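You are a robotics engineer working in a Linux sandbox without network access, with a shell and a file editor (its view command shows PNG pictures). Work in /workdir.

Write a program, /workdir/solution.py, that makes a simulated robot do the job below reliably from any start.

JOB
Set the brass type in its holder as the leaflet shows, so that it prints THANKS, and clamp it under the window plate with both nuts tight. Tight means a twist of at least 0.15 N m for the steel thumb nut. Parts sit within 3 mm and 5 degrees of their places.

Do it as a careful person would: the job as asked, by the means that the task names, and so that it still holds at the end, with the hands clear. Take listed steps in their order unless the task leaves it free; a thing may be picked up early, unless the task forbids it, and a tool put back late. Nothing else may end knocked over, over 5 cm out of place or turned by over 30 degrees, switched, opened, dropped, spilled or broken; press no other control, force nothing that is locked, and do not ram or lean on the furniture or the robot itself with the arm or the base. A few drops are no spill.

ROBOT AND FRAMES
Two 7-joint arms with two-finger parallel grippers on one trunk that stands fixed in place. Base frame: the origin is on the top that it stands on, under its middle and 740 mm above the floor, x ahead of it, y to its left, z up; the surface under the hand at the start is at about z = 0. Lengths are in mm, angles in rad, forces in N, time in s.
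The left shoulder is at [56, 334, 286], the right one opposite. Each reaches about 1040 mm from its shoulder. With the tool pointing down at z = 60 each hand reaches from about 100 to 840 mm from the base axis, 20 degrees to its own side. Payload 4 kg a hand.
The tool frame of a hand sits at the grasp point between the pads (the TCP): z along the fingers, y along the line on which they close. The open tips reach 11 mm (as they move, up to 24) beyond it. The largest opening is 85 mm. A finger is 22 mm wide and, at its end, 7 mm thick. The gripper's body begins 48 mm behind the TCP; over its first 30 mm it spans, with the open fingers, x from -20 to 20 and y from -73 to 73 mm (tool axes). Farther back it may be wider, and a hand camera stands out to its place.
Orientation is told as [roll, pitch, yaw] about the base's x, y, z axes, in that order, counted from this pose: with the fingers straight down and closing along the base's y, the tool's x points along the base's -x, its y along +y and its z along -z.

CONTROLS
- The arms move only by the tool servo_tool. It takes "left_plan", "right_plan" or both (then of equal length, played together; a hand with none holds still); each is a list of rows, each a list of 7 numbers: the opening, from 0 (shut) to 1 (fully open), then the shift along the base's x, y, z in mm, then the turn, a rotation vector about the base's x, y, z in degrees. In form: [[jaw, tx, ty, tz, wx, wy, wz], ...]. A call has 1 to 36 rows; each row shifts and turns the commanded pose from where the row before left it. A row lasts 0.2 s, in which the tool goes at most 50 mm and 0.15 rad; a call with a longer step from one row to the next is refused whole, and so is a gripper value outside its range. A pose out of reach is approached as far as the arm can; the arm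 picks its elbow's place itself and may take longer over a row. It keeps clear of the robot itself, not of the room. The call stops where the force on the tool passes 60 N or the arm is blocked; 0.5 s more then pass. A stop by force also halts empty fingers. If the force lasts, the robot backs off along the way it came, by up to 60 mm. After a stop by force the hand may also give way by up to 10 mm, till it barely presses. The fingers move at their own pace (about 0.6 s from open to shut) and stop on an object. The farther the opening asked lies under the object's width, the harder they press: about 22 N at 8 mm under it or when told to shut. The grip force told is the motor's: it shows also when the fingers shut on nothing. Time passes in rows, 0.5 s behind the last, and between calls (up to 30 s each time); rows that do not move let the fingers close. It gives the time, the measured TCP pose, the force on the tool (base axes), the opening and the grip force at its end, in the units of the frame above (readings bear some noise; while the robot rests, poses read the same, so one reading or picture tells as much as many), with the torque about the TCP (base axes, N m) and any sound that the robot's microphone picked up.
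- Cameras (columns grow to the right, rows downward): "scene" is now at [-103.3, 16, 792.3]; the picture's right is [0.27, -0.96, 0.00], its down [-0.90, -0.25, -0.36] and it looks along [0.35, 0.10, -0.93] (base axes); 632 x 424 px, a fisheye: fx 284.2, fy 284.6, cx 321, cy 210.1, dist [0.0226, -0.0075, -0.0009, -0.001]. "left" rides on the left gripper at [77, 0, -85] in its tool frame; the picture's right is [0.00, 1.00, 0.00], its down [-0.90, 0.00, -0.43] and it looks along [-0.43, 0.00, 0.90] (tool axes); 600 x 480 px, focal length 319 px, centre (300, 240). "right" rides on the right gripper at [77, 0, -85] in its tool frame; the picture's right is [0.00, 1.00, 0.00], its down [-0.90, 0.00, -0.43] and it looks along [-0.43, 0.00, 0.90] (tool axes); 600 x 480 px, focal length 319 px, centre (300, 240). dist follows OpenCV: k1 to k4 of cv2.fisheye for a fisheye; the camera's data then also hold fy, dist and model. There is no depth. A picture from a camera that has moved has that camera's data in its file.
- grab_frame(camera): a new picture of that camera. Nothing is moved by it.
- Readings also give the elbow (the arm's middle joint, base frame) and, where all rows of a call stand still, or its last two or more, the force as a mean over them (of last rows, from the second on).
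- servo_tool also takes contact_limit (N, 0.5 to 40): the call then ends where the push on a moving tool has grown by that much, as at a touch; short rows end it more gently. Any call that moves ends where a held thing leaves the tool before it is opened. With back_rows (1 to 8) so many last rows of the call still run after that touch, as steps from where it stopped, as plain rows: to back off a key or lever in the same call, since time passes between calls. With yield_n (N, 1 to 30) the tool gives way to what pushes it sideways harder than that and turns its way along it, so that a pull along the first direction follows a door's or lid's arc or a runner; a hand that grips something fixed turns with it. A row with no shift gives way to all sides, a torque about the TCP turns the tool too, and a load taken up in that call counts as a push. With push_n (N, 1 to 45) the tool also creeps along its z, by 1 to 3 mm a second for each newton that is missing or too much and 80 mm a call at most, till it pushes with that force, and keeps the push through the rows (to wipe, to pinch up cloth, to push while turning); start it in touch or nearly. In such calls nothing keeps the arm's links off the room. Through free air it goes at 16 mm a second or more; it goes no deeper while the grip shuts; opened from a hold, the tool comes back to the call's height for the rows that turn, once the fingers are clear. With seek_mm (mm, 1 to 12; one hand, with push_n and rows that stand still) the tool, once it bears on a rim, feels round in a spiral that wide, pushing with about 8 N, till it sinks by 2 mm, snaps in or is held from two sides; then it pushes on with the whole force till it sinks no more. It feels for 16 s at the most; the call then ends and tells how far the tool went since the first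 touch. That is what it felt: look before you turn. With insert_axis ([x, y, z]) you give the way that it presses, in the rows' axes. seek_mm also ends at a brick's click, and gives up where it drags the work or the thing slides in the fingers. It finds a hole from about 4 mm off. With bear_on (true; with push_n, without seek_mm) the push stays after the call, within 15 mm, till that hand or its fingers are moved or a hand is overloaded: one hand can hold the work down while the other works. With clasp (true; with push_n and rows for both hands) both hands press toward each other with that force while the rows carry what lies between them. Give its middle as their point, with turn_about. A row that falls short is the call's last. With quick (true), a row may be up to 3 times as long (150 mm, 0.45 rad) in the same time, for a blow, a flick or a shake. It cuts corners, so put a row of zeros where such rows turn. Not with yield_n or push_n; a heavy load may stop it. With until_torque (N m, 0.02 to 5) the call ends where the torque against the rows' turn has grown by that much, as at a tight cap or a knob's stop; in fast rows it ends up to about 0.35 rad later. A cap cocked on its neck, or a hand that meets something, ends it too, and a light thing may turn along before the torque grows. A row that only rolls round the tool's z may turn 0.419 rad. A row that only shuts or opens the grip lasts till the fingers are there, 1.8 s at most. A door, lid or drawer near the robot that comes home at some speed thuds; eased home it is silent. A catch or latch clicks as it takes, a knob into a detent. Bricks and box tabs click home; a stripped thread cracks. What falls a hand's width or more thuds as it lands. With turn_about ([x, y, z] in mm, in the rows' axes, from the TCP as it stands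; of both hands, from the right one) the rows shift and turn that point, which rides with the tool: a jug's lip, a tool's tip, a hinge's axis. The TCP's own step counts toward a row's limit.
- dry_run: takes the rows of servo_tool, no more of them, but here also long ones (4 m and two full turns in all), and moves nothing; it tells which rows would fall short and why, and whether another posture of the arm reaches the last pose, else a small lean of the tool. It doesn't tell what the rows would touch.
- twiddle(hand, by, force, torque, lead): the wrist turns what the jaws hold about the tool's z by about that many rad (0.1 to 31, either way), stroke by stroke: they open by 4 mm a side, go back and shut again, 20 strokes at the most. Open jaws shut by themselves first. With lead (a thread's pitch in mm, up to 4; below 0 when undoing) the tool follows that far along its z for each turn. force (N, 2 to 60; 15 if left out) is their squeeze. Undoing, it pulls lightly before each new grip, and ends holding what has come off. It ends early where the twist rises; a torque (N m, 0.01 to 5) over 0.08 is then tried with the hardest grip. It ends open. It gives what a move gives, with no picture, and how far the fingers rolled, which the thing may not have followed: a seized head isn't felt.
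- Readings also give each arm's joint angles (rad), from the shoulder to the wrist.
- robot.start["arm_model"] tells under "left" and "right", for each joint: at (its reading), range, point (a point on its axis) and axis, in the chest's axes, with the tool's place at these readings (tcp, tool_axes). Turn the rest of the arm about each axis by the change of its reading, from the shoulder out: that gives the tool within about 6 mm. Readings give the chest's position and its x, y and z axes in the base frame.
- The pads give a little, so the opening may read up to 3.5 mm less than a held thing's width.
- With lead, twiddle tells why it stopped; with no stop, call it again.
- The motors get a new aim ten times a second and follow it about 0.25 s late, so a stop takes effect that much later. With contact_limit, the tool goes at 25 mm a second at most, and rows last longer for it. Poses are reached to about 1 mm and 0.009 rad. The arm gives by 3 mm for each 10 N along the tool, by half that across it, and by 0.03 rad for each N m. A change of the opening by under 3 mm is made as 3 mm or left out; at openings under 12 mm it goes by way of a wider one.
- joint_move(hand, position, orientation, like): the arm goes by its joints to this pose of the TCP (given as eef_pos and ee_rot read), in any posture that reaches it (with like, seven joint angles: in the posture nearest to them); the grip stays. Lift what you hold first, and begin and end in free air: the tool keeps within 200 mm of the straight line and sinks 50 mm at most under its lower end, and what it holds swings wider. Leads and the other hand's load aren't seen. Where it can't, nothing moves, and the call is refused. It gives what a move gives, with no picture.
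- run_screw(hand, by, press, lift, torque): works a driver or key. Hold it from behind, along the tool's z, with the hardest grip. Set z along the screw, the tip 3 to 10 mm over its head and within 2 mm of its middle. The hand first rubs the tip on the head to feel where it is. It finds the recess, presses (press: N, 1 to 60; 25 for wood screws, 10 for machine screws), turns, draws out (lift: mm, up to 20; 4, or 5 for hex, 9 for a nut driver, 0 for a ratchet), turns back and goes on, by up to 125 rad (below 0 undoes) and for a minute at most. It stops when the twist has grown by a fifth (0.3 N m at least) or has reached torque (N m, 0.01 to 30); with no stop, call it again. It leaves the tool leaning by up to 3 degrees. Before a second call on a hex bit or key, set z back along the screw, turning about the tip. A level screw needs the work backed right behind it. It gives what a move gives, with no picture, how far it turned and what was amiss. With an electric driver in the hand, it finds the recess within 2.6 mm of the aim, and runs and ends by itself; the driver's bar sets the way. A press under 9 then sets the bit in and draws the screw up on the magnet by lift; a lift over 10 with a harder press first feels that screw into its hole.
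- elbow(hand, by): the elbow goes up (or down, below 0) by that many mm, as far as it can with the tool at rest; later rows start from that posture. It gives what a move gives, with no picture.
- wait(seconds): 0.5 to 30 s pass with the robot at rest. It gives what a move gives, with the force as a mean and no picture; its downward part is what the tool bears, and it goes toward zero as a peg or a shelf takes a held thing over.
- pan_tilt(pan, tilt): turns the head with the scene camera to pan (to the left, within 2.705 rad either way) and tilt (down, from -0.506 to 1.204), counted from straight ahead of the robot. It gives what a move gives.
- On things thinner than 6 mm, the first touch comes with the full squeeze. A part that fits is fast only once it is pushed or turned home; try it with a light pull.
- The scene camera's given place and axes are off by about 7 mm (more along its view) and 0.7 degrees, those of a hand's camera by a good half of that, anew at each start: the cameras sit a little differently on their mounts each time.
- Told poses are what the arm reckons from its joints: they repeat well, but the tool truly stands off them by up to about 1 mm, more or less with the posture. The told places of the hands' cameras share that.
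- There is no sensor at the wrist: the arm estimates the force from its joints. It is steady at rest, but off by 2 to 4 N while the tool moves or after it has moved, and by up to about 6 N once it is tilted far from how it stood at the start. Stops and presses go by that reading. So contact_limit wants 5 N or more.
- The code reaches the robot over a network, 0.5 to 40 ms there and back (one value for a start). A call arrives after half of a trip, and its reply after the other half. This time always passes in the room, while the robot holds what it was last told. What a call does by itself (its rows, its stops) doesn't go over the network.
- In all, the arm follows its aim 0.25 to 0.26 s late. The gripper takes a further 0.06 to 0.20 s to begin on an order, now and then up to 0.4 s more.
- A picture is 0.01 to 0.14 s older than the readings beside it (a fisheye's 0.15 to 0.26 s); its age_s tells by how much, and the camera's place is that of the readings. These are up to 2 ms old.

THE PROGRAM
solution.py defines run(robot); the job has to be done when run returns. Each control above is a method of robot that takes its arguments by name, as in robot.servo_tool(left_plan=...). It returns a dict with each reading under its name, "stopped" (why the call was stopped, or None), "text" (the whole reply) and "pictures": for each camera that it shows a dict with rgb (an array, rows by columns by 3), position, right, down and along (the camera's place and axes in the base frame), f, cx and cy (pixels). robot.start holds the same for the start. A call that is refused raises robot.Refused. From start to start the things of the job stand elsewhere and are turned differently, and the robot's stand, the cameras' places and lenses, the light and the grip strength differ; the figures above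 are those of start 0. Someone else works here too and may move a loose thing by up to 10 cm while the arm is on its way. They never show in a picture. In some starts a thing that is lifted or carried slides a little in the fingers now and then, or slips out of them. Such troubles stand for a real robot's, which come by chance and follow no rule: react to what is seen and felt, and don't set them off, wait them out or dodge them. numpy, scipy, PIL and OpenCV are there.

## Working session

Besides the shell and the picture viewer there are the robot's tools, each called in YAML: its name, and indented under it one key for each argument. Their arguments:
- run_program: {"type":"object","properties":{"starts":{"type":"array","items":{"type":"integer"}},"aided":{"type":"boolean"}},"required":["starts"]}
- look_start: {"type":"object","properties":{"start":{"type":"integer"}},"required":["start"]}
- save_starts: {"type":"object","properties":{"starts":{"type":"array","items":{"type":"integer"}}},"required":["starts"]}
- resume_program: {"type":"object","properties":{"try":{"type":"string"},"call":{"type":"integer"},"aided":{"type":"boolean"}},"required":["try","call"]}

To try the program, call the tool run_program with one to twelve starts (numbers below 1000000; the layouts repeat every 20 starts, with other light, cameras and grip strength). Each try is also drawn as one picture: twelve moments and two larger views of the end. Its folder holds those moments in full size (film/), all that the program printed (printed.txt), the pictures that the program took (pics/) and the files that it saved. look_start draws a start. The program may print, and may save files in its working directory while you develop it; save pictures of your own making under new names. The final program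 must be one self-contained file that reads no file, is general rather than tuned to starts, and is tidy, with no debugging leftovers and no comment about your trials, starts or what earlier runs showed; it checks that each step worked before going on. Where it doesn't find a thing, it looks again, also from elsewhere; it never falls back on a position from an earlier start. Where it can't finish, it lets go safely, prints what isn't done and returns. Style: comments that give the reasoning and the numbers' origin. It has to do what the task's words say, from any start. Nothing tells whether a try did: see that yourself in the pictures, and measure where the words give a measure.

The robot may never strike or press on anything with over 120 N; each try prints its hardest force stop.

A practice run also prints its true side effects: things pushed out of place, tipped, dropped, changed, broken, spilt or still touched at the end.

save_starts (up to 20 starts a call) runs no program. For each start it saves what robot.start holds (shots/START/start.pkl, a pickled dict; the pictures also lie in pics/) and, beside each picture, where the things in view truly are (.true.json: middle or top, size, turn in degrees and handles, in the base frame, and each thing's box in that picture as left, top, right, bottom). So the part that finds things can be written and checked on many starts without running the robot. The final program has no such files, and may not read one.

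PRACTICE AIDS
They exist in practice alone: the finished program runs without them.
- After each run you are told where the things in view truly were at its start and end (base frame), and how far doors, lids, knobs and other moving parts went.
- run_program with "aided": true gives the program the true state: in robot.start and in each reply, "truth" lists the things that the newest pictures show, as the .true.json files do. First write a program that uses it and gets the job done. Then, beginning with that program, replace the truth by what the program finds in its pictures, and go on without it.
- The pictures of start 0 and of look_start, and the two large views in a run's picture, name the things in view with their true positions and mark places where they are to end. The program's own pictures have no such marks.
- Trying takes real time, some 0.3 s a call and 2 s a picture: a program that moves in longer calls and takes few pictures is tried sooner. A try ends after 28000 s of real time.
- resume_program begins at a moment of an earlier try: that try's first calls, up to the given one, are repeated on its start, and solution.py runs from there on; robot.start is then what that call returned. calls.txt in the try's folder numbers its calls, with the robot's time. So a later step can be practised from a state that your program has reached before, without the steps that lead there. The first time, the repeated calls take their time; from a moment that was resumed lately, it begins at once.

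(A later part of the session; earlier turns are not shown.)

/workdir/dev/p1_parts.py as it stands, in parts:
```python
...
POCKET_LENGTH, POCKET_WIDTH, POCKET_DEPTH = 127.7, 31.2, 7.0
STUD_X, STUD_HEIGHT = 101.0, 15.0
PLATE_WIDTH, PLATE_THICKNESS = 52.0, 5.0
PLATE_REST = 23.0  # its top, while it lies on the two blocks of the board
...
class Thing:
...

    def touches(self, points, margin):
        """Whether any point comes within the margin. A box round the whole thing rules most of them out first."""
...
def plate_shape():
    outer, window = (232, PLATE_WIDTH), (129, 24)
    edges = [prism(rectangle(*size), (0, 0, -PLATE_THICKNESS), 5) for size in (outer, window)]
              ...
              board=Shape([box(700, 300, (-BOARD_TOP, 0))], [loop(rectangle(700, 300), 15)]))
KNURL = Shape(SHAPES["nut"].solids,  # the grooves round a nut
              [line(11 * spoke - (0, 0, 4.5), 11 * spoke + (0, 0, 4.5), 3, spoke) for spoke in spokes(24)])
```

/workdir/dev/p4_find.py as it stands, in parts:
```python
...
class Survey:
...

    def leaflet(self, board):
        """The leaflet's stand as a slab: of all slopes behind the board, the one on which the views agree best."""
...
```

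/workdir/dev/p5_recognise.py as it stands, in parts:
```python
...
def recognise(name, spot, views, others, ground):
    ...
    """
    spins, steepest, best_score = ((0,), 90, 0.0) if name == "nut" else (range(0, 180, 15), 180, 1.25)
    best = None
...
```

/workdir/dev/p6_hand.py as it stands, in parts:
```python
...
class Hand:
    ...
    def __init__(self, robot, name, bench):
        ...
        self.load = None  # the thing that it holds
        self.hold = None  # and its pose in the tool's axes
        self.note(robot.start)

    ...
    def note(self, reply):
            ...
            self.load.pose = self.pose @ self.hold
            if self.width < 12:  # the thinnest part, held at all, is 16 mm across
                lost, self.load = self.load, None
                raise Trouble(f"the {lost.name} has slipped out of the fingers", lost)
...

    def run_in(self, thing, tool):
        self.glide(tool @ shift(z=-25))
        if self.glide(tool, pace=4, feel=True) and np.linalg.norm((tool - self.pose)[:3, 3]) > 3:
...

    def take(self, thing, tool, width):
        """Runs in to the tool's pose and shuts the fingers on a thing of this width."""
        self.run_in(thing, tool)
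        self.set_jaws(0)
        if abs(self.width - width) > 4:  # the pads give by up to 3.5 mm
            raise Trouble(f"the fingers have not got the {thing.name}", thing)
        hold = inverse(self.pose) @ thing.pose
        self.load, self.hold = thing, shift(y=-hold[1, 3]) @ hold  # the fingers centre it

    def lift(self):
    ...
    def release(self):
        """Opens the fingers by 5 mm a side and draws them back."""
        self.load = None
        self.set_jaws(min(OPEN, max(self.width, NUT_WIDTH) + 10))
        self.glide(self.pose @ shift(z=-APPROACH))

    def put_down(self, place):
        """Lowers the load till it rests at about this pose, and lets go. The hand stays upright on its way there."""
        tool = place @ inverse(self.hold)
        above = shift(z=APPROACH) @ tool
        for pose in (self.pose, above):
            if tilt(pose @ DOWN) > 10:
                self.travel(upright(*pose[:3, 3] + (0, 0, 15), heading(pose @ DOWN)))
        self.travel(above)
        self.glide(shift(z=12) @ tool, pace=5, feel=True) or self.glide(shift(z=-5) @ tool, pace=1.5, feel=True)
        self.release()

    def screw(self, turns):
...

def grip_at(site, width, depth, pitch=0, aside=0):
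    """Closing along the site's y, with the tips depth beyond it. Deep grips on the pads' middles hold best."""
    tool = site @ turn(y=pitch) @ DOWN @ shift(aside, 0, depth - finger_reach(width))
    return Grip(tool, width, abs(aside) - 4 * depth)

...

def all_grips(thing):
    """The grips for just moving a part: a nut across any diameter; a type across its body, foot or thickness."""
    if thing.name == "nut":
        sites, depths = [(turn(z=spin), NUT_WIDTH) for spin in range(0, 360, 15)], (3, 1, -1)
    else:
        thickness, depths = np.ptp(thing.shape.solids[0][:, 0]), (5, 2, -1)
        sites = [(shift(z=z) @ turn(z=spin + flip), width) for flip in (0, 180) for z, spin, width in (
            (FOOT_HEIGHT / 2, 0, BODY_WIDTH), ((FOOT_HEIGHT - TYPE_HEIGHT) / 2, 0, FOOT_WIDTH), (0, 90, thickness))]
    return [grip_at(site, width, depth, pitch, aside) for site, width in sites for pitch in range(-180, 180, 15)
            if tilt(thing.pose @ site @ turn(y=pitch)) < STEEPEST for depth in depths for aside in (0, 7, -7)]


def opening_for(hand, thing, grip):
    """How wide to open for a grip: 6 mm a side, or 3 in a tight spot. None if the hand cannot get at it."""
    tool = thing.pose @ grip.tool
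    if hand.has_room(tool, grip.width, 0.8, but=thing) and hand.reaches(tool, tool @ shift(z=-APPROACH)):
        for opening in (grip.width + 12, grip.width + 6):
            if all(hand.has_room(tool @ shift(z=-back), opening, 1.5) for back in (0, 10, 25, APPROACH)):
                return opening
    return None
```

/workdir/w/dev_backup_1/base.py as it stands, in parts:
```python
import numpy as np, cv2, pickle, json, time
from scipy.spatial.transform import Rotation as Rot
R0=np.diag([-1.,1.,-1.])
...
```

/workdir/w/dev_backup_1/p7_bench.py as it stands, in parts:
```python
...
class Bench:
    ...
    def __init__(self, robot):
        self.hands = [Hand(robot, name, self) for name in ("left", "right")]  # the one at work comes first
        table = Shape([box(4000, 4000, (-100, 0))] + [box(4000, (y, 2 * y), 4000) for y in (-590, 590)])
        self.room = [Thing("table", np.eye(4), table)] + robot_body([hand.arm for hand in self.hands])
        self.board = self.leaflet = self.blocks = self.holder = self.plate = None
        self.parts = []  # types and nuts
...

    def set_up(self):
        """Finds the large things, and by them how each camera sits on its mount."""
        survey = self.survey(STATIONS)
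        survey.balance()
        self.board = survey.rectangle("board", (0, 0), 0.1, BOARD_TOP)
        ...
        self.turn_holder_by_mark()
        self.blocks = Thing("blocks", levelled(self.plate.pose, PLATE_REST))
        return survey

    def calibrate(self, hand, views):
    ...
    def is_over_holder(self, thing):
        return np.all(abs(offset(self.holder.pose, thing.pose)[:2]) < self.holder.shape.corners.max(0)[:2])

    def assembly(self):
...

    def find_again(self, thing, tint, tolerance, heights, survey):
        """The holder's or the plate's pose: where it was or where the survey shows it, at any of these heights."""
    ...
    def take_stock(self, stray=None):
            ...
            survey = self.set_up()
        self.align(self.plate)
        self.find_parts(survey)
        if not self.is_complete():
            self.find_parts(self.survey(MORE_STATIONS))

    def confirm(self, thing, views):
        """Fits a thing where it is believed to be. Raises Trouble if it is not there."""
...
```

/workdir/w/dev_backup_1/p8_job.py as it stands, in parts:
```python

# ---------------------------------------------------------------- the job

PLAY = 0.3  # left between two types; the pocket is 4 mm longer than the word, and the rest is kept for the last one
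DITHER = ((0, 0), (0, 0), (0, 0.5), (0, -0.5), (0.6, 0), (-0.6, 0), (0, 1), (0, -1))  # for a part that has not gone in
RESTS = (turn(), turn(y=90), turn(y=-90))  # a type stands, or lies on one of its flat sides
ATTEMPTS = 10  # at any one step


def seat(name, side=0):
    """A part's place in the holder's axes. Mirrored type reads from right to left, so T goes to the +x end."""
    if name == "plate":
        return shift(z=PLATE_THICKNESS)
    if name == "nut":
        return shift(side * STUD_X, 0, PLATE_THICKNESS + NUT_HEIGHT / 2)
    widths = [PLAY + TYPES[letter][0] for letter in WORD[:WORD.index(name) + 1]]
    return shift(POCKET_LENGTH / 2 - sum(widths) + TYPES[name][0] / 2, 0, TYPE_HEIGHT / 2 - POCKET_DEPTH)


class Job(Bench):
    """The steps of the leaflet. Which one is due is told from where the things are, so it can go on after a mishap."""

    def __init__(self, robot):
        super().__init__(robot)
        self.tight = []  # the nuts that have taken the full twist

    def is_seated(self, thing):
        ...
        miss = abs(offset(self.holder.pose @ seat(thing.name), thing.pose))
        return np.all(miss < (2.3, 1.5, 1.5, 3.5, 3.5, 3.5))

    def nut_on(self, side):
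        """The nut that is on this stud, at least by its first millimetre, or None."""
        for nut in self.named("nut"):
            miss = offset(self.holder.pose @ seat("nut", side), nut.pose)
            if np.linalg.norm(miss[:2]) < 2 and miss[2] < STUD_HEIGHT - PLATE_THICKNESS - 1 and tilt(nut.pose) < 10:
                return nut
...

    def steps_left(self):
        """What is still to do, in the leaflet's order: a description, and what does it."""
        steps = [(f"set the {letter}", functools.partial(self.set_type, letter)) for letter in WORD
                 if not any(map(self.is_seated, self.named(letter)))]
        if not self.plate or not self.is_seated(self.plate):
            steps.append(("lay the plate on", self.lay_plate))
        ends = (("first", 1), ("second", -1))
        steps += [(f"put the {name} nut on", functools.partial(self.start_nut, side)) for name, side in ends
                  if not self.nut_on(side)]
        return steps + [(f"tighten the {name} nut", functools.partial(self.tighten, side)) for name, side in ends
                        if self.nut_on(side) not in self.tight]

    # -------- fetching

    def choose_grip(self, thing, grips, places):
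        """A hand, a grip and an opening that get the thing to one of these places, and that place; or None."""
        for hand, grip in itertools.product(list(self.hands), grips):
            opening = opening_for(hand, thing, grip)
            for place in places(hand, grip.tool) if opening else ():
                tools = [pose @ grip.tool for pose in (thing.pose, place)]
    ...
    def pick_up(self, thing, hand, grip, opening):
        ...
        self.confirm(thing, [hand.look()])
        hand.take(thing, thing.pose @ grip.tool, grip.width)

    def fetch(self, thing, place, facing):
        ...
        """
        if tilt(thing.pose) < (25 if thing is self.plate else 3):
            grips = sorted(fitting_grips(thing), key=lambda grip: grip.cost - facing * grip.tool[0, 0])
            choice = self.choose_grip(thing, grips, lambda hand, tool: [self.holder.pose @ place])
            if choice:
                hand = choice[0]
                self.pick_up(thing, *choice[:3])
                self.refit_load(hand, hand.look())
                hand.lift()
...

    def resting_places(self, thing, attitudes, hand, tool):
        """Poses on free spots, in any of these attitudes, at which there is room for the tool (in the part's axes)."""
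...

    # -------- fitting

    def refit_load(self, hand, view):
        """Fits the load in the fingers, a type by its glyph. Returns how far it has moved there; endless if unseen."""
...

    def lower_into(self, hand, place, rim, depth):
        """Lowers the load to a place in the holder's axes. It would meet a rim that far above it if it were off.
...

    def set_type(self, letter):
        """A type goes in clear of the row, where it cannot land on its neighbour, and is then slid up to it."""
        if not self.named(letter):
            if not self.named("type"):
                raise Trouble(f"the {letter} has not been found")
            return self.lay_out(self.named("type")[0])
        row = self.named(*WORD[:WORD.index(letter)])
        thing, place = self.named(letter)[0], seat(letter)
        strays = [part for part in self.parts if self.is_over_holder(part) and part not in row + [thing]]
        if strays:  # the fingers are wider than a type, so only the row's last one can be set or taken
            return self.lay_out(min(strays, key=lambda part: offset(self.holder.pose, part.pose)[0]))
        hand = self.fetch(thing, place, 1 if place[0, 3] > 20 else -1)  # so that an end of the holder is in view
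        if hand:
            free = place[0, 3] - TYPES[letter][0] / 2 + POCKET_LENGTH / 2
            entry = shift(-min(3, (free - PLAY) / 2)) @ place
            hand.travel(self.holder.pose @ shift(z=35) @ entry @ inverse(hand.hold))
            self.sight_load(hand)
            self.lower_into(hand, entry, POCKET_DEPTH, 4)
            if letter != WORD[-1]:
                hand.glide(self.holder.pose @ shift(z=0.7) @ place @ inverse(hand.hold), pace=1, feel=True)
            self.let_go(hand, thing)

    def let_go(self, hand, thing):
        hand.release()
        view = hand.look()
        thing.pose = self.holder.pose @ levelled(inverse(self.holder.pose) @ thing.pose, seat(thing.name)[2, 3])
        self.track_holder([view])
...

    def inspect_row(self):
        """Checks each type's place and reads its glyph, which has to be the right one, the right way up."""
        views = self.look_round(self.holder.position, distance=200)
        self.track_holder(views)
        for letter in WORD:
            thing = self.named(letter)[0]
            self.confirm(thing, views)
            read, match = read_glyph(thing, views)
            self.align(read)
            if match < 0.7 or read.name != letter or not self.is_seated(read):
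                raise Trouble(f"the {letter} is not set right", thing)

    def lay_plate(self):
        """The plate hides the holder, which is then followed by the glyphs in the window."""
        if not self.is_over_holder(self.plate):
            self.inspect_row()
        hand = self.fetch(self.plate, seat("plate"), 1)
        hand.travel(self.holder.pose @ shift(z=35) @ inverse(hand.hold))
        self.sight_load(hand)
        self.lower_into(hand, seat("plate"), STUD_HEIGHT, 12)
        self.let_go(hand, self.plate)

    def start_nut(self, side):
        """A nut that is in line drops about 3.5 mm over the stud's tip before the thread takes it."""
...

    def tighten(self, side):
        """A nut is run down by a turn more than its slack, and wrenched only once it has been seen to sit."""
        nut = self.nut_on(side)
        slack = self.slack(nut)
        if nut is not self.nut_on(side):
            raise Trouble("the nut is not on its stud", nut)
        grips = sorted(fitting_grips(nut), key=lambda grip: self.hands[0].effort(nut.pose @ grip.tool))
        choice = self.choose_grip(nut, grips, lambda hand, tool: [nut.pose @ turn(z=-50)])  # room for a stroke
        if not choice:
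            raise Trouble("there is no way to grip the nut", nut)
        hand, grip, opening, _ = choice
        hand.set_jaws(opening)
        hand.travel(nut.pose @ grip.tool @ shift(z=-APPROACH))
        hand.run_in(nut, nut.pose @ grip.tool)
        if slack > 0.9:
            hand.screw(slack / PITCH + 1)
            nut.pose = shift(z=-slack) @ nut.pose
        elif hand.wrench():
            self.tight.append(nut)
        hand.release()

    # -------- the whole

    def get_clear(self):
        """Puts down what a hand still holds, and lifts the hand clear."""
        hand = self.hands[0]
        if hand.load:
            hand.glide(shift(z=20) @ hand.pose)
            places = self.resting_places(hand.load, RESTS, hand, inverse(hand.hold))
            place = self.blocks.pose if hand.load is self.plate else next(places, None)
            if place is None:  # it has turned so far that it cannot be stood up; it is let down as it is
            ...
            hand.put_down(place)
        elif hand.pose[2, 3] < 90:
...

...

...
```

```bash
cd /workdir && cat dev/lay.py && python3 - <<'EOF'
import sys; sys.path.insert(0,'dev')
from lay import things
for s in range(20):
    T=things(s)
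    print(s,[(t['name'][-12:],t['tilt']) for t in T if t.get('tilt',0) and 'leaflet' not in t['name']])
print(things(6))
EOF
grep -h "fit nut" -A0 runs/017_*/log.txt | grep "views \[[0-9]*, " | awk '{print $0}' | sed 's/.*met/met/' | sort | head -5
```

```text
import json,glob,sys
def things(s):
    T=[]
    for f in glob.glob(f'shots/{s}/pics/*.true.json'):
        for t in json.load(open(f))['things']:
            if not any(u['name']==t['name'] and u['centre']==t['centre'] for u in T): T.append(t)
    return T
if __name__=='__main__':
  for s in range(20):
    o=[]
    for t in sorted(things(s),key=lambda t:t['name']):
        n=t['name'];c=t['centre']
        k=n.split()[2].upper() if 'letter' in n else 'nut' if 'nut' in n else {'type holder':'HO','window plate':'PL','type project board':'BO'}.get(n)
        if k:o.append(f"{k}({c[0]:.0f},{c[1]:.0f}"+(f",{t['yaw']:.0f}" if k!='nut' else '')+(f" t{t['tilt']}" if t['tilt'] else '')+")")
    print(s,' '.join(o))
0 [('etter h type', 24)]
1 []
2 []
3 []
4 []
5 []
6 [('etter h type', 26), ('el thumb nut', 25)]
7 [('el thumb nut', 24)]
8 [('etter t type', 90), ('el thumb nut', 47)]
9 []
10 []
11 [('etter k type', 90)]
12 []
13 [('el thumb nut', 31)]
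14 [('etter h type', 90)]
15 []
16 [('el thumb nut', 40)]
17 []
18 []
19 []
[{'name': 'type holder', 'centre': [234.0, -115.0, 24.0], 'size': [236.0, 46.0, 32.0], 'yaw': -90.0, 'tilt': 0, 'foot_top_z': [8.0, 40.0], 'box': [370, 202, 447, 250]}, {'name': 'brass letter t type', 'centre': [286.0, 45.0, 20.0], 'size': [20.0, 30.0, 23.0], 'yaw': 19.0, 'tilt': 0, 'foot_top_z': [8.0, 31.0], 'box': [362, 185, 372, 194]}, {'name': 'brass letter h type', 'centre': [122.0, 17.0, 15.0], 'size': [21.0, 30.0, 23.0], 'yaw': -17.0, 'tilt': 26, 'foot_top_z': [0.0, 30.0], 'box': [349, 234, 362, 247]}, {'name': 'brass letter a type', 'centre': [325.0, 147.0, 20.0], 'size': [23.0, 30.0, 23.0], 'yaw': 135.0, 'tilt': 0, 'foot_top_z': [8.0, 31.0], 'box': [337, 161, 348, 173]}, {'name': 'brass letter n type', 'centre': [434.0, 74.0, 20.0], 'size': [22.0, 30.0, 23.0], 'yaw': -122.0, 'tilt': 0, 'foot_top_z': [8.0, 31.0], 'box': [370, 144, 381, 155]}, {'name': 'brass letter k type', 'centre': [357.0, 29.0, 20.0], 'size': [20.0, 30.0, 23.0], 'yaw': 85.0, 'tilt': 0, 'foot_top_z': [8.0, 31.0], 'box': [375, 167, 385, 180]}, {'name': 'brass letter s type', 'centre': [380.0, 120.0, 20.0], 'size': [18.0, 30.0, 23.0], 'yaw': 21.0, 'tilt': 0, 'foot_top_z': [8.0, 31.0], 'box': [351, 152, 361, 161]}, {'name': 'window plate', 'centre': [344.0, -205.0, 21.0], 'size': [232.0, 52.0, 5.0], 'yaw': -90.0, 'tilt': 0, 'foot_top_z': [18.0, 23.0], 'box': [410, 185, 477, 229]}, {'name': 'steel thumb nut', 'centre': [130.0, -99.0, 9.0], 'size': [23.0, 22.0, 10.0], 'yaw': -100.0, 'tilt': 25, 'foot_top_z': [-1.0, 19.0], 'box': [388, 251, 396, 259]}, {'name': 'steel thumb nut', 'centre': [260.0, -277.0, 13.0], 'size': [23.0, 22.0, 10.0], 'yaw': 113.0, 'tilt': 0, 'foot_top_z': [8.0, 18.0], 'box': [453, 236, 461, 243]}, {'name':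 'stamp leaflet', 'centre': [570.0, -106.0, 133.0], 'size': [420.0, 193.0, 265.0], 'yaw': -90.0, 'tilt': 0, 'foot_top_z': [0.0, 265.0], 'box': [367, 54, 528, 192]}, {'name': 'brass letter y type', 'centre': [379.0, 70.0, 20.0], 'size': [22.0, 30.0, 23.0], 'yaw': -89.0, 'tilt': 0, 'foot_top_z': [8.0, 31.0], 'box': [365, 157, 375, 169]}, {'name': 'type project board', 'centre': [289.0, -115.0, 9.0], 'size': [700.0, 300.0, 18.0], 'yaw': -90.0, 'tilt': 0, 'foot_top_z': [0.0, 18.0], 'box': [291, 133, 509, 295]}, {'name': 'brass letter l type', 'centre': [184.0, 76.0, 20.0], 'size': [17.0, 30.0, 23.0], 'yaw': -86.0, 'tilt': 0, 'foot_top_z': [8.0, 31.0], 'box': [340, 209, 349, 220]}]
met 0.63 views [435, 440, 443]
met 0.63 views [468, 473, 478]
met 0.70 views [517, 522, 527]
met 0.70 views [524, 529, 532]
met 0.71 views [412, 417, 420]
```

```bash
cd /workdir && python3 - <<'EOF'
exec(open('dev/ed.py').read())
sub('p5_', '((0,), 90, 0.0)', '((0,), 90, 1.5)')
# ---- parts
sub('p1_', '''KNURL = Shape(''', '''KNURL = Shape(''')
s=open('dev/p1_parts.py').read().rstrip('\n')+'''


def seat(name, side=0):
    """A part's place in the holder's axes. Mirrored type reads from right to left, so T goes to the +x end."""
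    if name == "plate":
        return shift(z=PLATE_THICKNESS)
    if name == "nut":
        return shift(side * STUD_X, 0, PLATE_THICKNESS + NUT_HEIGHT / 2)
    end = POCKET_LENGTH / 2 - sum(PLAY + TYPES[letter][0] for letter in WORD[:WORD.index(name) + 1])
    if name == WORD[-1]:  # in the middle of the gap that is left
        end = (end + PLAY - POCKET_LENGTH / 2) / 2
    return shift(end + TYPES[name][0] / 2, 0, TYPE_HEIGHT / 2 - POCKET_DEPTH)


'''
open('dev/p1_parts.py','w').write(s)
sub('p1_', '''STUD_X, STUD_HEIGHT''', '''PLAY = 0.3  # left between two types; the pocket is 4 mm longer than the word, and the rest is kept for the last one
STUD_X, STUD_HEIGHT''')

# ---- survey
sub('p4_', '''    def leaflet(self, board):''', '''    def plate(self):
        """The plate, however it has fallen: the pose at which all of it shows on teal in all views."""
        distances = [cv2.distanceTransform(np.uint8(view.free & (likeness(view.tint(), TEAL, 0.3) < 0.3)),
                                           cv2.DIST_L2, 3) for view in self.views]
        flat = self.rectangle("plate", TEAL, 0.25, PLATE_REST)

        def misfit(step):
            points = carry(moved(flat.pose, step), flat.shape.skin)
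            return sum(np.log1p(sample(distance, view.project(points)[None])).mean()
                       for view, distance in zip(self.views, distances))

        results = [minimize(misfit, (0, 0, 0, roll, 0, 0), method="Powell") for roll in (0, 25, -25)]
        return Thing("plate", moved(flat.pose, min(results, key=lambda result: result.fun).x))

    def leaflet(self, board):''')
s=open('dev/p4_find.py').read().rstrip('\n')+'''

    def spots_on(self, plate, known):
        """Patches on the plate that are neither teal nor brass. A glyph or a bare stud is too small to count."""
        z = plate.position[2] + NUT_HEIGHT
        odd = [((likeness(view.tint(), TEAL, 0.3) < 0.3) & ~view.brass).astype(np.float32) for view in self.views]
        odd = self.mean([self.flatten(view, mask, z) for view, mask in zip(self.views, odd)])
        over = np.all(abs(carry(inverse(plate.pose), self.points(z))[..., :2]) < plate.shape.corners[-1, :2].max(), -1)
        return self.peaks(blur(odd * over, 5 / CELL), 0.6, z - NUT_HEIGHT / 2, known)
'''
s=s.replace('''        over = np.all(abs(carry(inverse(plate.pose), self.points(z))[..., :2]) < plate.shape.corners[-1, :2].max(), -1)
''','''        over = plate.is_under(self.points(z))
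''')
open('dev/p4_find.py','w').write(s)
sub('p0_', 'from scipy.spatial', 'from scipy.optimize import minimize\nfrom scipy.spatial')
sub('p1_', '''    def touches(self, points, margin):''', '''    def is_under(self, points):
        """Which points lie within the rectangle of its outline, at whatever height."""
        return np.all(abs(carry(inverse(self.pose), points)[..., :2]) < self.shape.corners[:, :2].max(0), axis=-1)

    def touches(self, points, margin):''')

# ---- hand
sub('p6_', '''        self.hold = None  # and its pose in the tool's axes
''', '''        self.hold = None  # its pose in the tool's axes
        self.grip = None  # and how it was taken
''')
sub('p6_', '''            if self.width < 12:  # the thinnest part, held at all, is 16 mm across
''', '''            if self.width < self.grip.width / 2:
''')
sub('p6_', '''    def take(self, thing, tool, width):
        """Runs in to the tool's pose and shuts the fingers on a thing of this width."""
        self.run_in(thing, tool)
        self.set_jaws(0)
        if abs(self.width - width) > 4:  # the pads give by up to 3.5 mm
            raise Trouble(f"the fingers have not got the {thing.name}", thing)
        hold = inverse(self.pose) @ thing.pose
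        self.load, self.hold = thing, shift(y=-hold[1, 3]) @ hold  # the fingers centre it
''', '''    def take(self, thing, grip):
        self.run_in(thing, grip)
        self.set_jaws(0)
        if not -7 < self.width - grip.width < 4:  # the pads give by up to 3.5 mm, and unread types vary by as much
            raise Trouble(f"the fingers have not got the {thing.name}", thing)
        hold = inverse(self.pose) @ thing.pose
        self.load, self.grip, self.hold = thing, grip, shift(y=-(hold @ grip.tool)[1, 3]) @ hold  # they centre it
''')
sub('p6_', '''    def run_in(self, thing, tool):
''', '''    def run_in(self, thing, grip):
        tool = thing.pose @ grip.tool
''')
sub('p6_', '''        """Opens the fingers by 5 mm a side and draws them back."""
        self.load = None
        self.set_jaws(min(OPEN, max(self.width, NUT_WIDTH) + 10))
''', '''        """Opens the fingers a little, if they are shut, and draws them back."""
        self.load = None
        self.set_jaws(self.opening or min(OPEN, self.width + 12))
''')
sub('p6_', '''        """Lowers the load till it rests at about this pose, and lets go. The hand stays upright on its way there."""
        tool = place @ inverse(self.hold)
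        above = shift(z=APPROACH) @ tool
        for pose in (self.pose, above):
            if tilt(pose @ DOWN) > 10:
                self.travel(upright(*pose[:3, 3] + (0, 0, 15), heading(pose @ DOWN)))
        self.travel(above)
        self.glide(shift(z=12) @ tool, pace=5, feel=True) or self.glide(shift(z=-5) @ tool, pace=1.5, feel=True)
        self.release()
''', '''        """Takes the load to about this pose; returns whether there was a way. The hand is upright while it travels."""
        above = shift(z=APPROACH) @ place @ inverse(self.hold)
        stops = [upright(*pose[:3, 3] + (0, 0, 15), heading(pose @ DOWN))
                 for pose in (self.pose, above) if tilt(pose @ DOWN) > 10]
        if not all(map(self.find_way, stops + [above])):
            return False
        self.let_down()
        return True

    def let_down(self):
        """Lowers the load till it rests on something, the last 20 mm above the table slowly, and lets go."""
        floor = shift(z=-self.load.corners()[:, 2].min()) @ self.pose
        self.glide(shift(z=20) @ floor, pace=5, feel=True) or self.glide(shift(z=-5) @ floor, pace=1.5, feel=True)
        self.release()
''')
s=open('dev/p6_hand.py').read()
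i=s.index('def all_grips(thing):')
s=s[:i]+'''def all_grips(thing):
    """The grips for just moving a part.

    A nut is taken across any diameter, a type across its body, foot or thickness, and the plate across its width
    or, where a finger finds no room beside it, by one bar of its window.
    """
    if thing.name == "plate":
        bars = [(side * (PLATE_WIDTH + WINDOW_WIDTH) / 4, (PLATE_WIDTH - WINDOW_WIDTH) / 2) for side in (-1, 1)]
        return [grip_at(shift(x, y) @ turn(z=spin), width, depth) for y, width in [(0, PLATE_WIDTH)] + bars
                for x in (0, 20, -20, 45, -45) for spin in (0, 180) for depth in (8, 5, 3.3)]
    if thing.name == "nut":
        sites, depths = [(turn(z=spin), NUT_WIDTH) for spin in range(0, 360, 15)], (3, 1.2)
    else:
        thickness, depths = np.ptp(thing.shape.solids[0][:, 0]), (5, 2)
        sites = [(shift(z=z) @ turn(z=spin + flip), width) for flip in (0, 180) for z, spin, width in (
            (FOOT_HEIGHT / 2, 0, BODY_WIDTH), ((FOOT_HEIGHT - TYPE_HEIGHT) / 2, 0, FOOT_WIDTH), (0, 90, thickness))]
    return [grip_at(site, width, depth, pitch, aside) for site, width in sites for pitch in range(-180, 180, 15)
            if tilt(thing.pose @ site @ turn(y=pitch)) < STEEPEST for depth in depths for aside in (0, 7, -7)]


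def opening_for(hand, thing, grip):
    """How wide to open for a grip: 6 mm a side, or 3 in a tight spot. None if the hand cannot get at it."""
    tool = thing.pose @ grip.tool
    if hand.has_room(tool, grip.width + 2, 0.8) and hand.reaches(tool, tool @ shift(z=-APPROACH)):
        for opening in (grip.width + 12, grip.width + 6):
            if all(hand.has_room(tool @ shift(z=-back), opening, 1.2) for back in (0, 10, 25, APPROACH)):
                return opening
    return None


WAYS = ("upright", "sideways", "as it is")  # to put a part down, the best first


def rest_for(thing, grip, way):
    """The attitude in which a part is put down from a grip. Sideways, a type lies flat and a nut stands on its rim."""
    if way == "sideways":
        spins = range(0, 360, 15 if thing.name == "nut" else 180)
        return min((turn(y=90) @ turn(z=spin) for spin in spins), key=lambda rest: tilt(rest @ grip.tool @ DOWN))
    return turn() if way == "upright" else shift(*-thing.position) @ thing.pose
'''
open('dev/p6_hand.py','w').write(s)
sub('p6_', '''def grip_at(site, width, depth, pitch=0, aside=0):
    """Closing along the site's y, with the tips depth beyond it. Deep grips on the pads' middles hold best."""
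    tool = site @ turn(y=pitch) @ DOWN @ shift(aside, 0, depth - finger_reach(width))
    return Grip(tool, width, abs(aside) - 4 * depth)''','''def grip_at(site, width, depth, pitch=0, aside=0):
    """Closing along the site's y, with the tips depth beyond it. Deep grips near the middle hold best."""
    tool = site @ turn(y=pitch) @ DOWN @ shift(aside, 0, depth - finger_reach(width))
    return Grip(tool, width, abs(aside) + np.linalg.norm(site[:2, 3]) / 2 - 4 * depth)''')
sub('p1_', 'PLATE_WIDTH, PLATE_THICKNESS = 52.0, 5.0', 'PLATE_WIDTH, WINDOW_WIDTH, PLATE_THICKNESS = 52.0, 24.0, 5.0')
sub('p1_', '(129, 24)', '(129, WINDOW_WIDTH)')
EOF
python3 - <<'EOF'
exec(open('/workdir/dev/lib.py').read())
print([round(seat(l)[0,3],2) for l in WORD])
EOF
```

```text
[np.float64(53.65), np.float64(32.95), np.float64(10.55), np.float64(-12.2), np.float64(-33.55), np.float64(-52.85)]
```

```bash
cd /workdir && python3 - <<'EOF'
exec(open('dev/ed.py').read())
s=open('dev/p7_bench.py').read()
i=s.index('    def find_again(self');j=s.index('    def confirm(self')
s=s[:i]+'''    def find_again(self, thing, guesses):
        """The holder's or the plate's pose, from close views at the first of these guesses that bears them out."""
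        others = [other for other in self.things() if other is not thing]
        for guess in guesses:
            seen, views = Thing(thing.name, guess.pose), self.look_round(guess.position, distance=230)
            if views and fit([seen], views, (5, 5, 3, 4, 2, 2), (10, 8, 6, 4, 3, 2, 2), others)[0] > MET:
                return seen.pose @ turn(z=180 * (seen.pose[:3, 0] @ self.holder.pose[:3, 0] < 0))
        raise Trouble(f"the {thing.name} has not been found")

    def find_large_parts(self, survey):
        """Only the studs let the plate lie level at its seat's height; it then tells where the hidden holder is."""
        pose = self.find_again(self.plate, [survey.plate(), self.plate])
        if tilt(pose) < 3 and abs(pose[2, 3] - HOLDER_TOP - PLATE_THICKNESS) < 2.5:
            self.plate.pose = self.holder.pose @ seat("plate")
            self.move_holder(levelled(pose, HOLDER_TOP))
            return
        self.plate.pose = pose
        if self.plate_is_aside():
            guesses = [self.holder, survey.rectangle("holder", STEEL, 0.07, HOLDER_TOP)]
            self.move_holder(levelled(self.find_again(self.holder, guesses), HOLDER_TOP))

    def plate_is_aside(self):
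        """Whether it lies level on its blocks or the board, rather than on the holder or anything else."""
        return tilt(self.plate.pose) < 3 and self.plate.position[2] < PLATE_REST + 3

    def examine(self, name, spot):
        """Looks for a type or a nut at a spot, if need be again from lower down, and notes it."""
        for slant in (20, 35):
            views = self.look_round(spot, slant)
            thing = views and recognise(name, spot, views, self.things(), (self.table, self.board))
            if thing:
                break
        else:
            return None
        for floor in (0, BOARD_TOP):
            standing = floor - thing.shape.corners[:, 2].min()
            if tilt(thing.pose) < 3 and abs(thing.position[2] - standing) < 3:
                thing.pose = levelled(thing.pose, standing)
        if thing.name == "nut" and tilt(thing.pose) > 90:  # it is taken to be the right way up till that fails
            thing.pose = thing.pose @ turn(x=180)
        self.align(thing)
        self.parts = [part for part in self.parts if np.linalg.norm(part.position - thing.position) > 9
                      and not (part.name == thing.name and part.name in TYPES)] + [thing]
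        return thing

    def find_types(self, survey):
        """Has a close look at all brass that is not yet known."""
        self.parts = [part for part in self.parts if part.name != "lump"]
        spots = survey.brass_spots(self.parts, self.room + [self.leaflet])
        for spot in sorted(spots, key=lambda spot: self.hands[0].side * spot[1]):
            if all(part.distance(spot) > 2 for part in self.parts) and not self.examine("type", spot):
                self.parts.append(Thing("lump", shift(*spot)))

    def find_nuts(self, survey):
        """Has a close look at likely spots while a nut is missing. With a stud in its hole it is hard to make out."""
        covers = [Thing(thing.name, thing.pose, Shape([box(*np.ptp(thing.shape.corners, axis=0)[:2], 60)]))
                  for thing in (self.plate, self.holder)]  # the window and the pocket are not bare ground
        spots = survey.spots_on(self.plate, self.named("nut"))[:2] if self.is_over_holder(self.plate) else []
        spots += survey.steel_spots(self.board, self.room + covers + [self.leaflet, self.blocks] + self.parts)[:6]
        for spot in spots:
            if len(self.named("nut")) < 2 and not self.examine("nut", spot):
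                places = [self.holder.pose @ seat("nut", side) for side in (1, -1)]
                self.parts += [Thing("nut", place) for place in places if gap(place, shift(*spot)) < 6]

    def is_complete(self):
        return len(self.named("nut")) >= 2 and len(self.named(*WORD, "type")) >= len(WORD)

    def find_stray(self, stray):
        """Looks for a type or a nut where it was last seen. Which way up a nut is can only be remembered."""
        self.parts.remove(stray)
        below = np.r_[stray.position[:2], 35 if self.is_over_holder(stray) else 16]
        found = self.examine("nut" if stray.name == "nut" else "type", below)
        if found and found.name == "nut" and found.pose[:3, 2] @ stray.pose[:3, 2] < 0:
            found.pose = found.pose @ turn(x=180)

    def take_stock(self, stray=None, thorough=False):
        """Brings the picture of the table up to date; if just one part is in doubt, a look at that may do."""
        if stray in self.parts:
            self.find_stray(stray)
            if self.is_complete() and not thorough:
                return
        for stations in (STATIONS, MORE_STATIONS):
            survey = self.survey(stations)
            if not self.blocks:
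                self.set_up(survey)
            elif stations is STATIONS:
                self.find_large_parts(survey)
            self.find_types(survey)
            self.find_nuts(survey)
            if self.is_complete():
                return

'''+s[j:]
open('dev/p7_bench.py','w').write(s)
sub('p7_','''        table = Shape([box(4000, 4000, (-100, 0))] + [box(4000, (y, 2 * y), 4000) for y in (-590, 590)])
        self.room = [Thing("table", np.eye(4), table)] + robot_body([hand.arm for hand in self.hands])
''','''        bounds = [box(4000, (y, 2 * y), 4000) for y in (-590, 590)]
        self.table = Thing("table", np.eye(4), Shape([box(4000, 4000, (-100, 0))] + bounds))
        self.room = [self.table] + robot_body([hand.arm for hand in self.hands])
''')
sub('p7_','''    def set_up(self):
        """Finds the large things, and by them how each camera sits on its mount."""
        survey = self.survey(STATIONS)
''','''    def set_up(self, survey):
        """Finds the large things, and by them how each camera sits on its mount."""
''')
sub('p7_','''        self.blocks = Thing("blocks", levelled(self.plate.pose, PLATE_REST))
        return survey
''','''        self.align(self.plate)
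        self.blocks = Thing("blocks", levelled(self.plate.pose, PLATE_REST))
''')
sub('p7_','''        return np.all(abs(offset(self.holder.pose, thing.pose)[:2]) < self.holder.shape.corners.max(0)[:2])
''','''        return self.holder.is_under(thing.position)
''')

s=open('dev/p8_job.py').read()
i=s.index('class Job(Bench)')
s='''

# ---------------------------------------------------------------- the job

DITHER = ((0, 0), (0, 0), (0, 0.5), (0, -0.5), (0.6, 0), (-0.6, 0), (0, 1), (0, -1))  # for a part that has not gone in
MOST_STEPS, MOST_REPEATS = 80, 8  # before it gives up; without a mishap the job takes about 15 steps


'''+s[i:]
open('dev/p8_job.py','w').write(s)
sub('p8_','''        self.tight = []  # the nuts that have taken the full twist
''','''        self.refusal = robot.Refused
        self.threaded = set()  # the studs (1 or -1, along the holder's x) whose thread has taken a nut
        self.tight = set()  # and those whose nut has stood against the full twist
''')
sub('p8_','(2.3, 1.5, 1.5, 3.5, 3.5, 3.5)','(1.8, 1.5, 1.8, 3.5, 3.5, 3.5)')
sub('p8_','''        """The nut that is on this stud, at least by its first millimetre, or None."""''','''        """The upright nut that has this stud in its hole, or None."""''')
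sub('p8_','''            if np.linalg.norm(miss[:2]) < 2 and miss[2] < STUD_HEIGHT - PLATE_THICKNESS - 1 and tilt(nut.pose) < 10:''',
'''            if np.linalg.norm(miss[:2]) < 6 and miss[2] < STUD_HEIGHT - PLATE_THICKNESS - 2 and tilt(nut.pose) < 10:''')
s=open('dev/p8_job.py').read()
i=s.index('    def steps_left(self)');j=s.index('    # -------- fetching')
s=s[:i]+'''    def steps_left(self):
        """What is still to do, in the leaflet's order: a description, and what does it."""
        steps, ends = [], (("first", 1), ("second", -1))
        if not (self.threaded or self.blocks and self.is_seated(self.plate)):
            if self.blocks and not self.plate_is_aside():
                steps.append(("put the plate back", functools.partial(self.lay_out, self.plate)))
            steps += [(f"set the {letter}", functools.partial(self.set_type, letter)) for letter in WORD
                      if not any(map(self.is_seated, self.named(letter)))]
            steps.append(("lay the plate on", self.lay_plate))
        steps += [(f"put the {name} nut on", functools.partial(self.start_nut, side)) for name, side in ends
                  if not self.nut_on(side)]
        return steps + [(f"tighten the {name} nut", functools.partial(self.tighten, side)) for name, side in ends
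                        if side not in self.tight]

'''+s[j:]
i=s.index('    def resting_places(self');j=s.index('    # -------- fitting')
s=s[:i]+'''    def resting_places(self, thing, way, hand, grip):
        """Poses on free spots, for the plate first on its blocks, at which there is room for a thing and the hand."""
        rest = rest_for(thing, grip, way)
        height = BOARD_TOP - carry(rest, thing.shape.corners)[:, 2].min()
        places = [self.blocks.pose, self.blocks.pose @ turn(z=180)] if thing is self.plate else []
        places += [shift(*spot[:2], height) @ turn(z=yaw) @ rest
                   for spot in self.free_spots(thing) for yaw in (180, 90, -90, 0)]
        for place in places:
            above, others = shift(z=1) @ place, [body for body in self.obstacles() if body is not thing]
            if (hand.has_room(above @ grip.tool, grip.width + 12, 0.5, but=thing) and hand.reaches(place @ grip.tool)
                    and not any(body.touches(carry(above, thing.shape.skin), 0.5) for body in others)):
                yield place

    def lay_out(self, thing):
        """Moves a part that leans, lies or is hard to get at to a free spot.

        The hand leans by 62 degrees at most, so a part that is upside down is righted in two such moves.
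        """
        for way in WAYS:
            grips = all_grips(thing)
            leans = [max(tilt(pose @ grip.tool @ DOWN) for pose in (thing.pose, rest_for(thing, grip, way)))
                     for grip in grips]
            grips = [grip._replace(cost=grip.cost + 0.3 * lean) for grip, lean in zip(grips, leans) if lean < STEEPEST]
            choice = self.choose_grip(thing, grips, functools.partial(self.resting_places, thing, way))
            if choice:
                hand, grip, opening, place = choice
                self.pick_up(thing, hand, grip, opening)
                hand.lift()
                if not hand.put_down(place):
                    raise Trouble(f"there is no clear way to put the {thing.name} down")
                return self.take_stock(thing)
        raise Trouble(f"there is no way to grip the {thing.name}", thing)

'''+s[j:]
i=s.index('    def refit_load(self');j=s.index('    def lower_into(self')
s=s[:i]+'''    def refit_load(self, hand, view, spread):
        """Fits the load in the fingers: a type by its glyph, and the plate, which may swing, also by its lean."""
        load = hand.load
        seen = Thing(load.name, load.pose, GLYPHS.get(load.name))
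        if load is self.plate:
            met = fit([seen], [view], (3, 3, 3, 0.3, 6, 0.3), (16, 12, 8, 6, 4, 3, 2, 2))[0]
        else:
            met = fit([seen], [view], (*spread, 0.1, 0.1, 0.3), (10, 8, 6, 4, 3, 2, 2))[0]
        if met < MET or tilt(seen.pose) > 10:
            raise Trouble(f"the {load.name} sits badly in the fingers")
        load.pose, hand.hold = seen.pose, inverse(hand.pose) @ seen.pose

    def sight_load(self, hand):
        """Fits the load in the fingers and the holder in one picture, so that the camera's own errors drop out.

        One picture hardly tells a shift away from the camera from one downwards. What a small part has moved by
        since it was lifted is put down to its weight.
        """
        view = hand.look()
        self.refit_load(hand, view, (0.3, 0.3, 3))
        self.track_holder([view])

'''+s[j:]
i=s.index('    def set_type(self');j=s.index('    def let_go(self')
s=s[:i]+'''    def set_type(self, letter):
        """A type goes in clear of the row, where it cannot land on its neighbour, and is then slid up to it."""
        if not self.named(letter):
            if not self.named("type"):
                raise Trouble(f"the {letter} has not been found")
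            return self.lay_out(self.named("type")[0])
        row = self.named(*WORD[:WORD.index(letter)])
        thing, place = self.named(letter)[0], seat(letter)
        strays = [part for part in self.named(*TYPES, "type", "nut") if self.is_over_holder(part)
                  and part not in row + [thing]]
        if strays:  # the fingers are wider than a type, so only the row's last one can be set or taken
            return self.lay_out(min(strays, key=lambda part: offset(self.holder.pose, part.pose)[0]))
        hand = self.fetch(thing, place, 1 if place[0, 3] > 20 else -1)  # so that an end of the holder is in view
        if hand:
            end = min((offset(self.holder.pose, part.pose)[0] - TYPES[part.name][0] / 2 for part in row),
                      default=POCKET_LENGTH / 2)
            leeway = min(3, (end - TYPES[letter][0] + POCKET_LENGTH / 2) / 2)
            entry = shift(end - leeway - TYPES[letter][0] / 2, 0, place[2, 3])
            hand.travel(self.holder.pose @ shift(z=35) @ entry @ inverse(hand.hold))
            self.sight_load(hand)
            self.lower_into(hand, entry, POCKET_DEPTH, 4)
            if letter != WORD[-1]:
                hand.glide(self.holder.pose @ shift(z=0.7) @ place @ inverse(hand.hold), pace=1, feel=True)
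            self.let_go(hand, thing)

'''+s[j:]
i=s.index('    def inspect_row(self');j=s.index('    def start_nut(self')
s=s[:i]+'''    def inspect_row(self):
        """Checks the place of each type that is set and reads its glyph: the right one, the right way up."""
        row = list(filter(self.is_seated, self.named(*WORD)))
        views = self.look_round(self.holder.position, distance=200)
        self.track_holder(views)
        for thing in row:
            self.confirm(thing, views)
            read, match = read_glyph(thing, views)
            self.align(read)
            if match < 0.7 or read.name != thing.name or not self.is_seated(read):
                raise Trouble(f"the {thing.name} is not set right", thing)

    def lay_plate(self):
        """The plate hides the holder, which is then followed by the glyphs in the window."""
        self.inspect_row()
        hand = self.fetch(self.plate, seat("plate"), 1)
        if hand:
            hand.travel(self.holder.pose @ shift(z=35) @ inverse(hand.hold))
            self.sight_load(hand)
            self.lower_into(hand, seat("plate"), STUD_HEIGHT, 12)
            self.let_go(hand, self.plate)

'''+s[j:]
i=s.index('    def tighten(self');j=s.index('    def withdraw(self')
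s=s[:i]+'''    def tighten(self, side):
        """A nut is run down by a turn more than its slack, and wrenched only once it has been seen to sit.

        After its first two turns it hangs about 4 mm above the plate. One that is upside down has slid right down.
        """
        nut = self.nut_on(side)
        slack = self.slack(nut)
        if nut is not self.nut_on(side):
            raise Trouble("the nut is not on its stud", nut)
        if slack < 2 and side not in self.threaded:
            nut.pose = nut.pose @ turn(x=180)
            return
        self.threaded.add(side)
        grips = [grip._replace(cost=self.hands[0].effort(nut.pose @ grip.tool)) for grip in fitting_grips(nut)]
        choice = self.choose_grip(nut, grips, lambda *_: [nut.pose @ turn(z=-50)])  # with room for a stroke
        if not choice:
            raise Trouble("there is no way to grip the nut", nut)
        hand, grip, opening, _ = choice
        hand.set_jaws(opening)
        hand.travel(nut.pose @ grip.tool @ shift(z=-APPROACH))
        hand.run_in(nut, grip)
        if slack > 1.2:
            hand.screw(slack / PITCH + 1)
            nut.pose = shift(z=-slack) @ nut.pose
        elif hand.wrench():
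            self.tight.add(side)
        hand.release()

    # -------- the whole

    def get_clear(self):
        """Puts down what a hand still holds, at worst right where it is, and lifts the hand clear."""
        hand = self.hands[0]
        if hand.load:
            hand.glide(shift(z=20) @ hand.pose)
            grip = hand.grip._replace(tool=inverse(hand.hold))
            places = (place for way in WAYS for place in self.resting_places(hand.load, way, hand, grip))
            if not any(map(hand.put_down, itertools.islice(places, 4))):
                hand.let_down()
        elif hand.pose[2, 3] < 90:
            hand.release()

    def recover(self, stray, thorough):
        """Gets clear and has a fresh look, also at the row, which may have been knocked."""
        self.get_clear()
        self.take_stock(None if stray in map(self.nut_on, self.threaded) else stray, thorough)
        if self.plate_is_aside() and any(map(self.is_seated, self.named(*WORD))):
            self.inspect_row()

    def carry_out(self):
        """Takes the steps in turn. If a trouble comes up a second time, the whole table is looked over."""
        troubles, repeats, stray, fresh = collections.Counter(), 0, None, False
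        for _ in range(MOST_STEPS):
            step = "look round"
            try:
                if not fresh:
                    self.recover(stray, repeats > 1)
                    stray, fresh = None, True
                if not self.steps_left():
                    return
                step, action = self.steps_left()[0]
                action()
            except (Trouble, self.refusal) as trouble:
                print(f"While trying to {step}: {trouble}.")
                stray, fresh = getattr(trouble, "stray", None) or self.hands[0].load or stray, False
                troubles[str(trouble)] += 1
                repeats = troubles[str(trouble)]
                if repeats == MOST_REPEATS:
                    return

'''+s[j:]
open('dev/p8_job.py','w').write(s)
sub('p8_','''            except Trouble as trouble:
                print(f"While withdrawing''','''            except (Trouble, self.refusal) as trouble:
                print(f"While withdrawing''')
sub('p8_','''        for hand, grip in itertools.product(list(self.hands), grips):
            opening = opening_for(hand, thing, grip)
            for place in places(hand, grip.tool) if opening else ():''','''        for hand, grip in itertools.product(list(self.hands), sorted(grips, key=lambda grip: grip.cost)):
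            opening = opening_for(hand, thing, grip)
            for place in places(hand, grip) if opening else ():''')
sub('p8_','''        hand.take(thing, thing.pose @ grip.tool, grip.width)''','''        hand.take(thing, grip)''')
sub('p8_','''        if tilt(thing.pose) < (25 if thing is self.plate else 3):
            grips = sorted(fitting_grips(thing), key=lambda grip: grip.cost - facing * grip.tool[0, 0])
            choice = self.choose_grip(thing, grips, lambda hand, tool: [self.holder.pose @ place])
''','''        if tilt(thing.pose) < 3:
            grips = [grip._replace(cost=grip.cost - facing * grip.tool[0, 0]) for grip in fitting_grips(thing)]
            choice = self.choose_grip(thing, grips, lambda *_: [self.holder.pose @ place])
''')
sub('p8_','''self.refit_load(hand, hand.look())''','''self.refit_load(hand, hand.look(), (2, 2, 0.05))''')
EOF
sed -i 's/find_again examine find_parts take_stock/find_large_parts find_again examine find_types find_nuts find_stray take_stock recover/; s/def recognise(name, spot, views, others):/def recognise(name, spot, views, others, ground):/; s/_rec(name, spot, views, others)/_rec(name, spot, views, others, ground)/; s/take release put_down screw wrench/take release put_down let_down screw wrench/' dev/zlog.py; ./build.sh final && awk 'length>120' solution.py; grep -n "" runs/017_start7/log.txt | sed -n 395,440p | cut -c1-200
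```

```text
395:[ 485    826   878]   > confirm plate[390.67 -87.73  22.58  -0.04  -0.61 -91.8 ] <1>
396:[ 485    826   878]    fit plate[390.41 -87.4   22.73   0.1   -0.59 -91.77] by [-0.32 -0.27  0.14 -0.02  0.14  0.04] met 0.90 views [485]
397:[ 485    826   878]   > take plate[390.41 -87.4   22.73   0.1   -0.59 -91.77] [390.28 -87.42  35.38   0.1   -0.59  88.23] 52.00
398:[ 486    826   879]    glide [390.02 -87.47  60.37   0.1   -0.59  88.23] miss [-0.06  0.21 -0.45  0.11  0.12  0.11]  w64.4
399:[ 487    828   881]    glide [390.28 -87.42  35.38   0.1   -0.59  88.23] miss [ 0.17 -0.34  0.26  0.05  0.   -0.34]  w64.4
400:[ 489    830   885]  TRUTH window plate [391.0, -87.0, 21.0] -92.0 0 vs plate[390.41 -87.4   22.73   0.1   -0.59 -91.77]
401:[ 489    830   885]  fit plate[390.12 -87.57  22.86   0.09  -0.58 -91.77] by [ 0.18 -0.28  0.14 -0.   -0.01 -0.  ] met 0.98 views [489]
402:[ 490    831   887]  glide [390.61 -87.7   80.22   0.1   -0.63  88.58] miss [-0.41 -0.4  -0.79  0.    0.    0.  ]  w52.0
403:[ 491    833   889]  STOPPED joint_move stopped (left hand): the held thing left the tool; the commanded pose is now the measured one
404:[ 491    833   889] PRINT While trying to lay the plate on: the plate has slipped out of the fingers.
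405:[ 491    833   889] > get_clear
406:[ 491    833   889]  > release
407:[ 493    836   891]   glide [296.09  -6.31 117.42  -0.12  -0.28  88.64] miss [-0.5   0.29  0.1   0.11  0.    0.06]  w32.0
408:[ 493    836   891] > take_stock plate[295.34  -5.62  59.86  -0.13  -0.23 -91.71]
409:[ 493    836   891]  > survey ((260,150,280,0),(260,230,300,90),(260,30,300,90),(270,100,280,180))
410:[ 511    883   927]  > find_again plate[295.34  -5.62  59.86  -0.13  -0.23 -91.71] (-0.62,-0.08) 0.25 (23.00,13,33,45) .
411:[ 520    893   937]   fit plate[297.07  -8.58  25.28   1.32  -3.52 -91.5 ] by [2.91 1.82 2.28 3.48 1.42 0.21] met 0.53 views [514, 517, 520]
412:[ 520    893   937]   fit plate[295.71  -8.73  10.07   2.42   0.56 -94.11] by [ 3.1   0.46 -2.93 -0.69  2.39 -2.4 ] met 0.45 views [514, 517, 520]
413:[ 520    893   938]   fit plate[297.24  -6.31  36.59  -0.31  -2.35 -91.49] by [ 0.64  1.92  3.59  2.35 -0.24  0.22] met 0.50 views [514, 517, 520]
414:[ 520    893   938]   fit plate[296.51  -6.53  50.61  -0.86   0.62 -91.32] by [ 0.88  1.19  5.61 -0.6  -0.87  0.39] met 0.59 views [514, 517, 520]
415:[ 520    893   938]  < find_again [296.51  -6.53  50.61  -0.86   0.62 -91.32]
416:[ 520    893   938]  > find_parts .
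417:[ 520    893   940] > lay_plate
418:[ 520    893   940]  > choose_grip plate[296.51  -6.53  50.61  -0.86   0.62 -91.32] <12> .
419:[ 522    893   942]  < choose_grip (right,grip[  0.     0.    12.65   0.     0.   180.  ]w52.0,64.00,[283.56   5.74  29.57   0.06   0.11 -91.78])
420:[ 522    893   942]  > pick_up plate[296.51  -6.53  50.61  -0.86   0.62 -91.32] right grip[  0.     0.    12.65   0.     0.   180.  ]w52.0 64.00
421:[ 525    901   946]   > confirm plate[296.51  -6.53  50.61  -0.86   0.62 -91.32] <1>
422:[ 525    901   946]    fit plate[297.87  -5.59  50.42  -0.98   0.62 -90.99] by [-0.98  1.34 -0.16  0.   -0.12  0.33] met 0.48 views [525]
423:[ 525    901   946] PRINT While trying to lay the plate on: the plate is not where it was.
424:[ 525    901   946] > get_clear
425:[ 525    901   946] > take_stock plate[296.51  -6.53  50.61  -0.86   0.62 -91.32]
426:[ 525    901   946]  > survey ((260,150,280,0),(260,230,300,90),(260,30,300,90),(270,100,280,180))
427:[ 543    957   989]  > find_again plate[296.51  -6.53  50.61  -0.86   0.62 -91.32] (-0.62,-0.08) 0.25 (23.00,13,33,45) .
428:[ 552    969  1000]   fit plate[297.62  -6.92  29.14  -1.42  -2.08 -91.15] by [ 0.36  1.12  6.14  2.11 -1.37  0.18] met 0.73 views [546, 549, 552]
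429:[ 552    969  1000]   fit plate[298.22  -3.46  13.78   0.2   -1.07 -91.07] by [-3.11  1.64  0.78  1.07  0.22  0.25] met 0.70 views [546, 549, 552]
430:[ 552    969  1000]   fit plate[298.04  -6.63  34.08   0.78   3.26 -90.89] by [ 0.06  1.53  1.08 -3.27  0.72  0.43] met 0.66 views [546, 549, 552]
431:[ 552    969  1001]   fit plate[296.96  -7.25  49.15   0.01  -0.45 -91.32] by [0.7  0.47 4.15 0.45 0.02 0.  ] met 0.67 views [546, 549, 552]
432:[ 552    969  1001]  < find_again [297.62  -6.92  29.14  -1.42  -2.08 -91.15]
433:[ 552    969  1001]  > find_parts .
434:[ 552    969  1003] > lay_plate
435:[ 552    969  1003]  > choose_grip plate[297.62  -6.92  29.14  -1.42  -2.08 -91.15] <12> .
436:[ 552    969  1003]  > lay_out plate[297.62  -6.92  29.14  -1.42  -2.08 -91.15]
437:[ 552    969  1003] PRINT While trying to lay the plate on: there is no way to grip the plate.
438:[ 552    969  1003] > get_clear
439:[ 552    969  1003] > take_stock plate[297.62  -6.92  29.14  -1.42  -2.08 -91.15]
440:[ 552    969  1003]  > survey ((260,150,280,0),(260,230,300,90),(260,30,300,90),(270,100,280,180))
```

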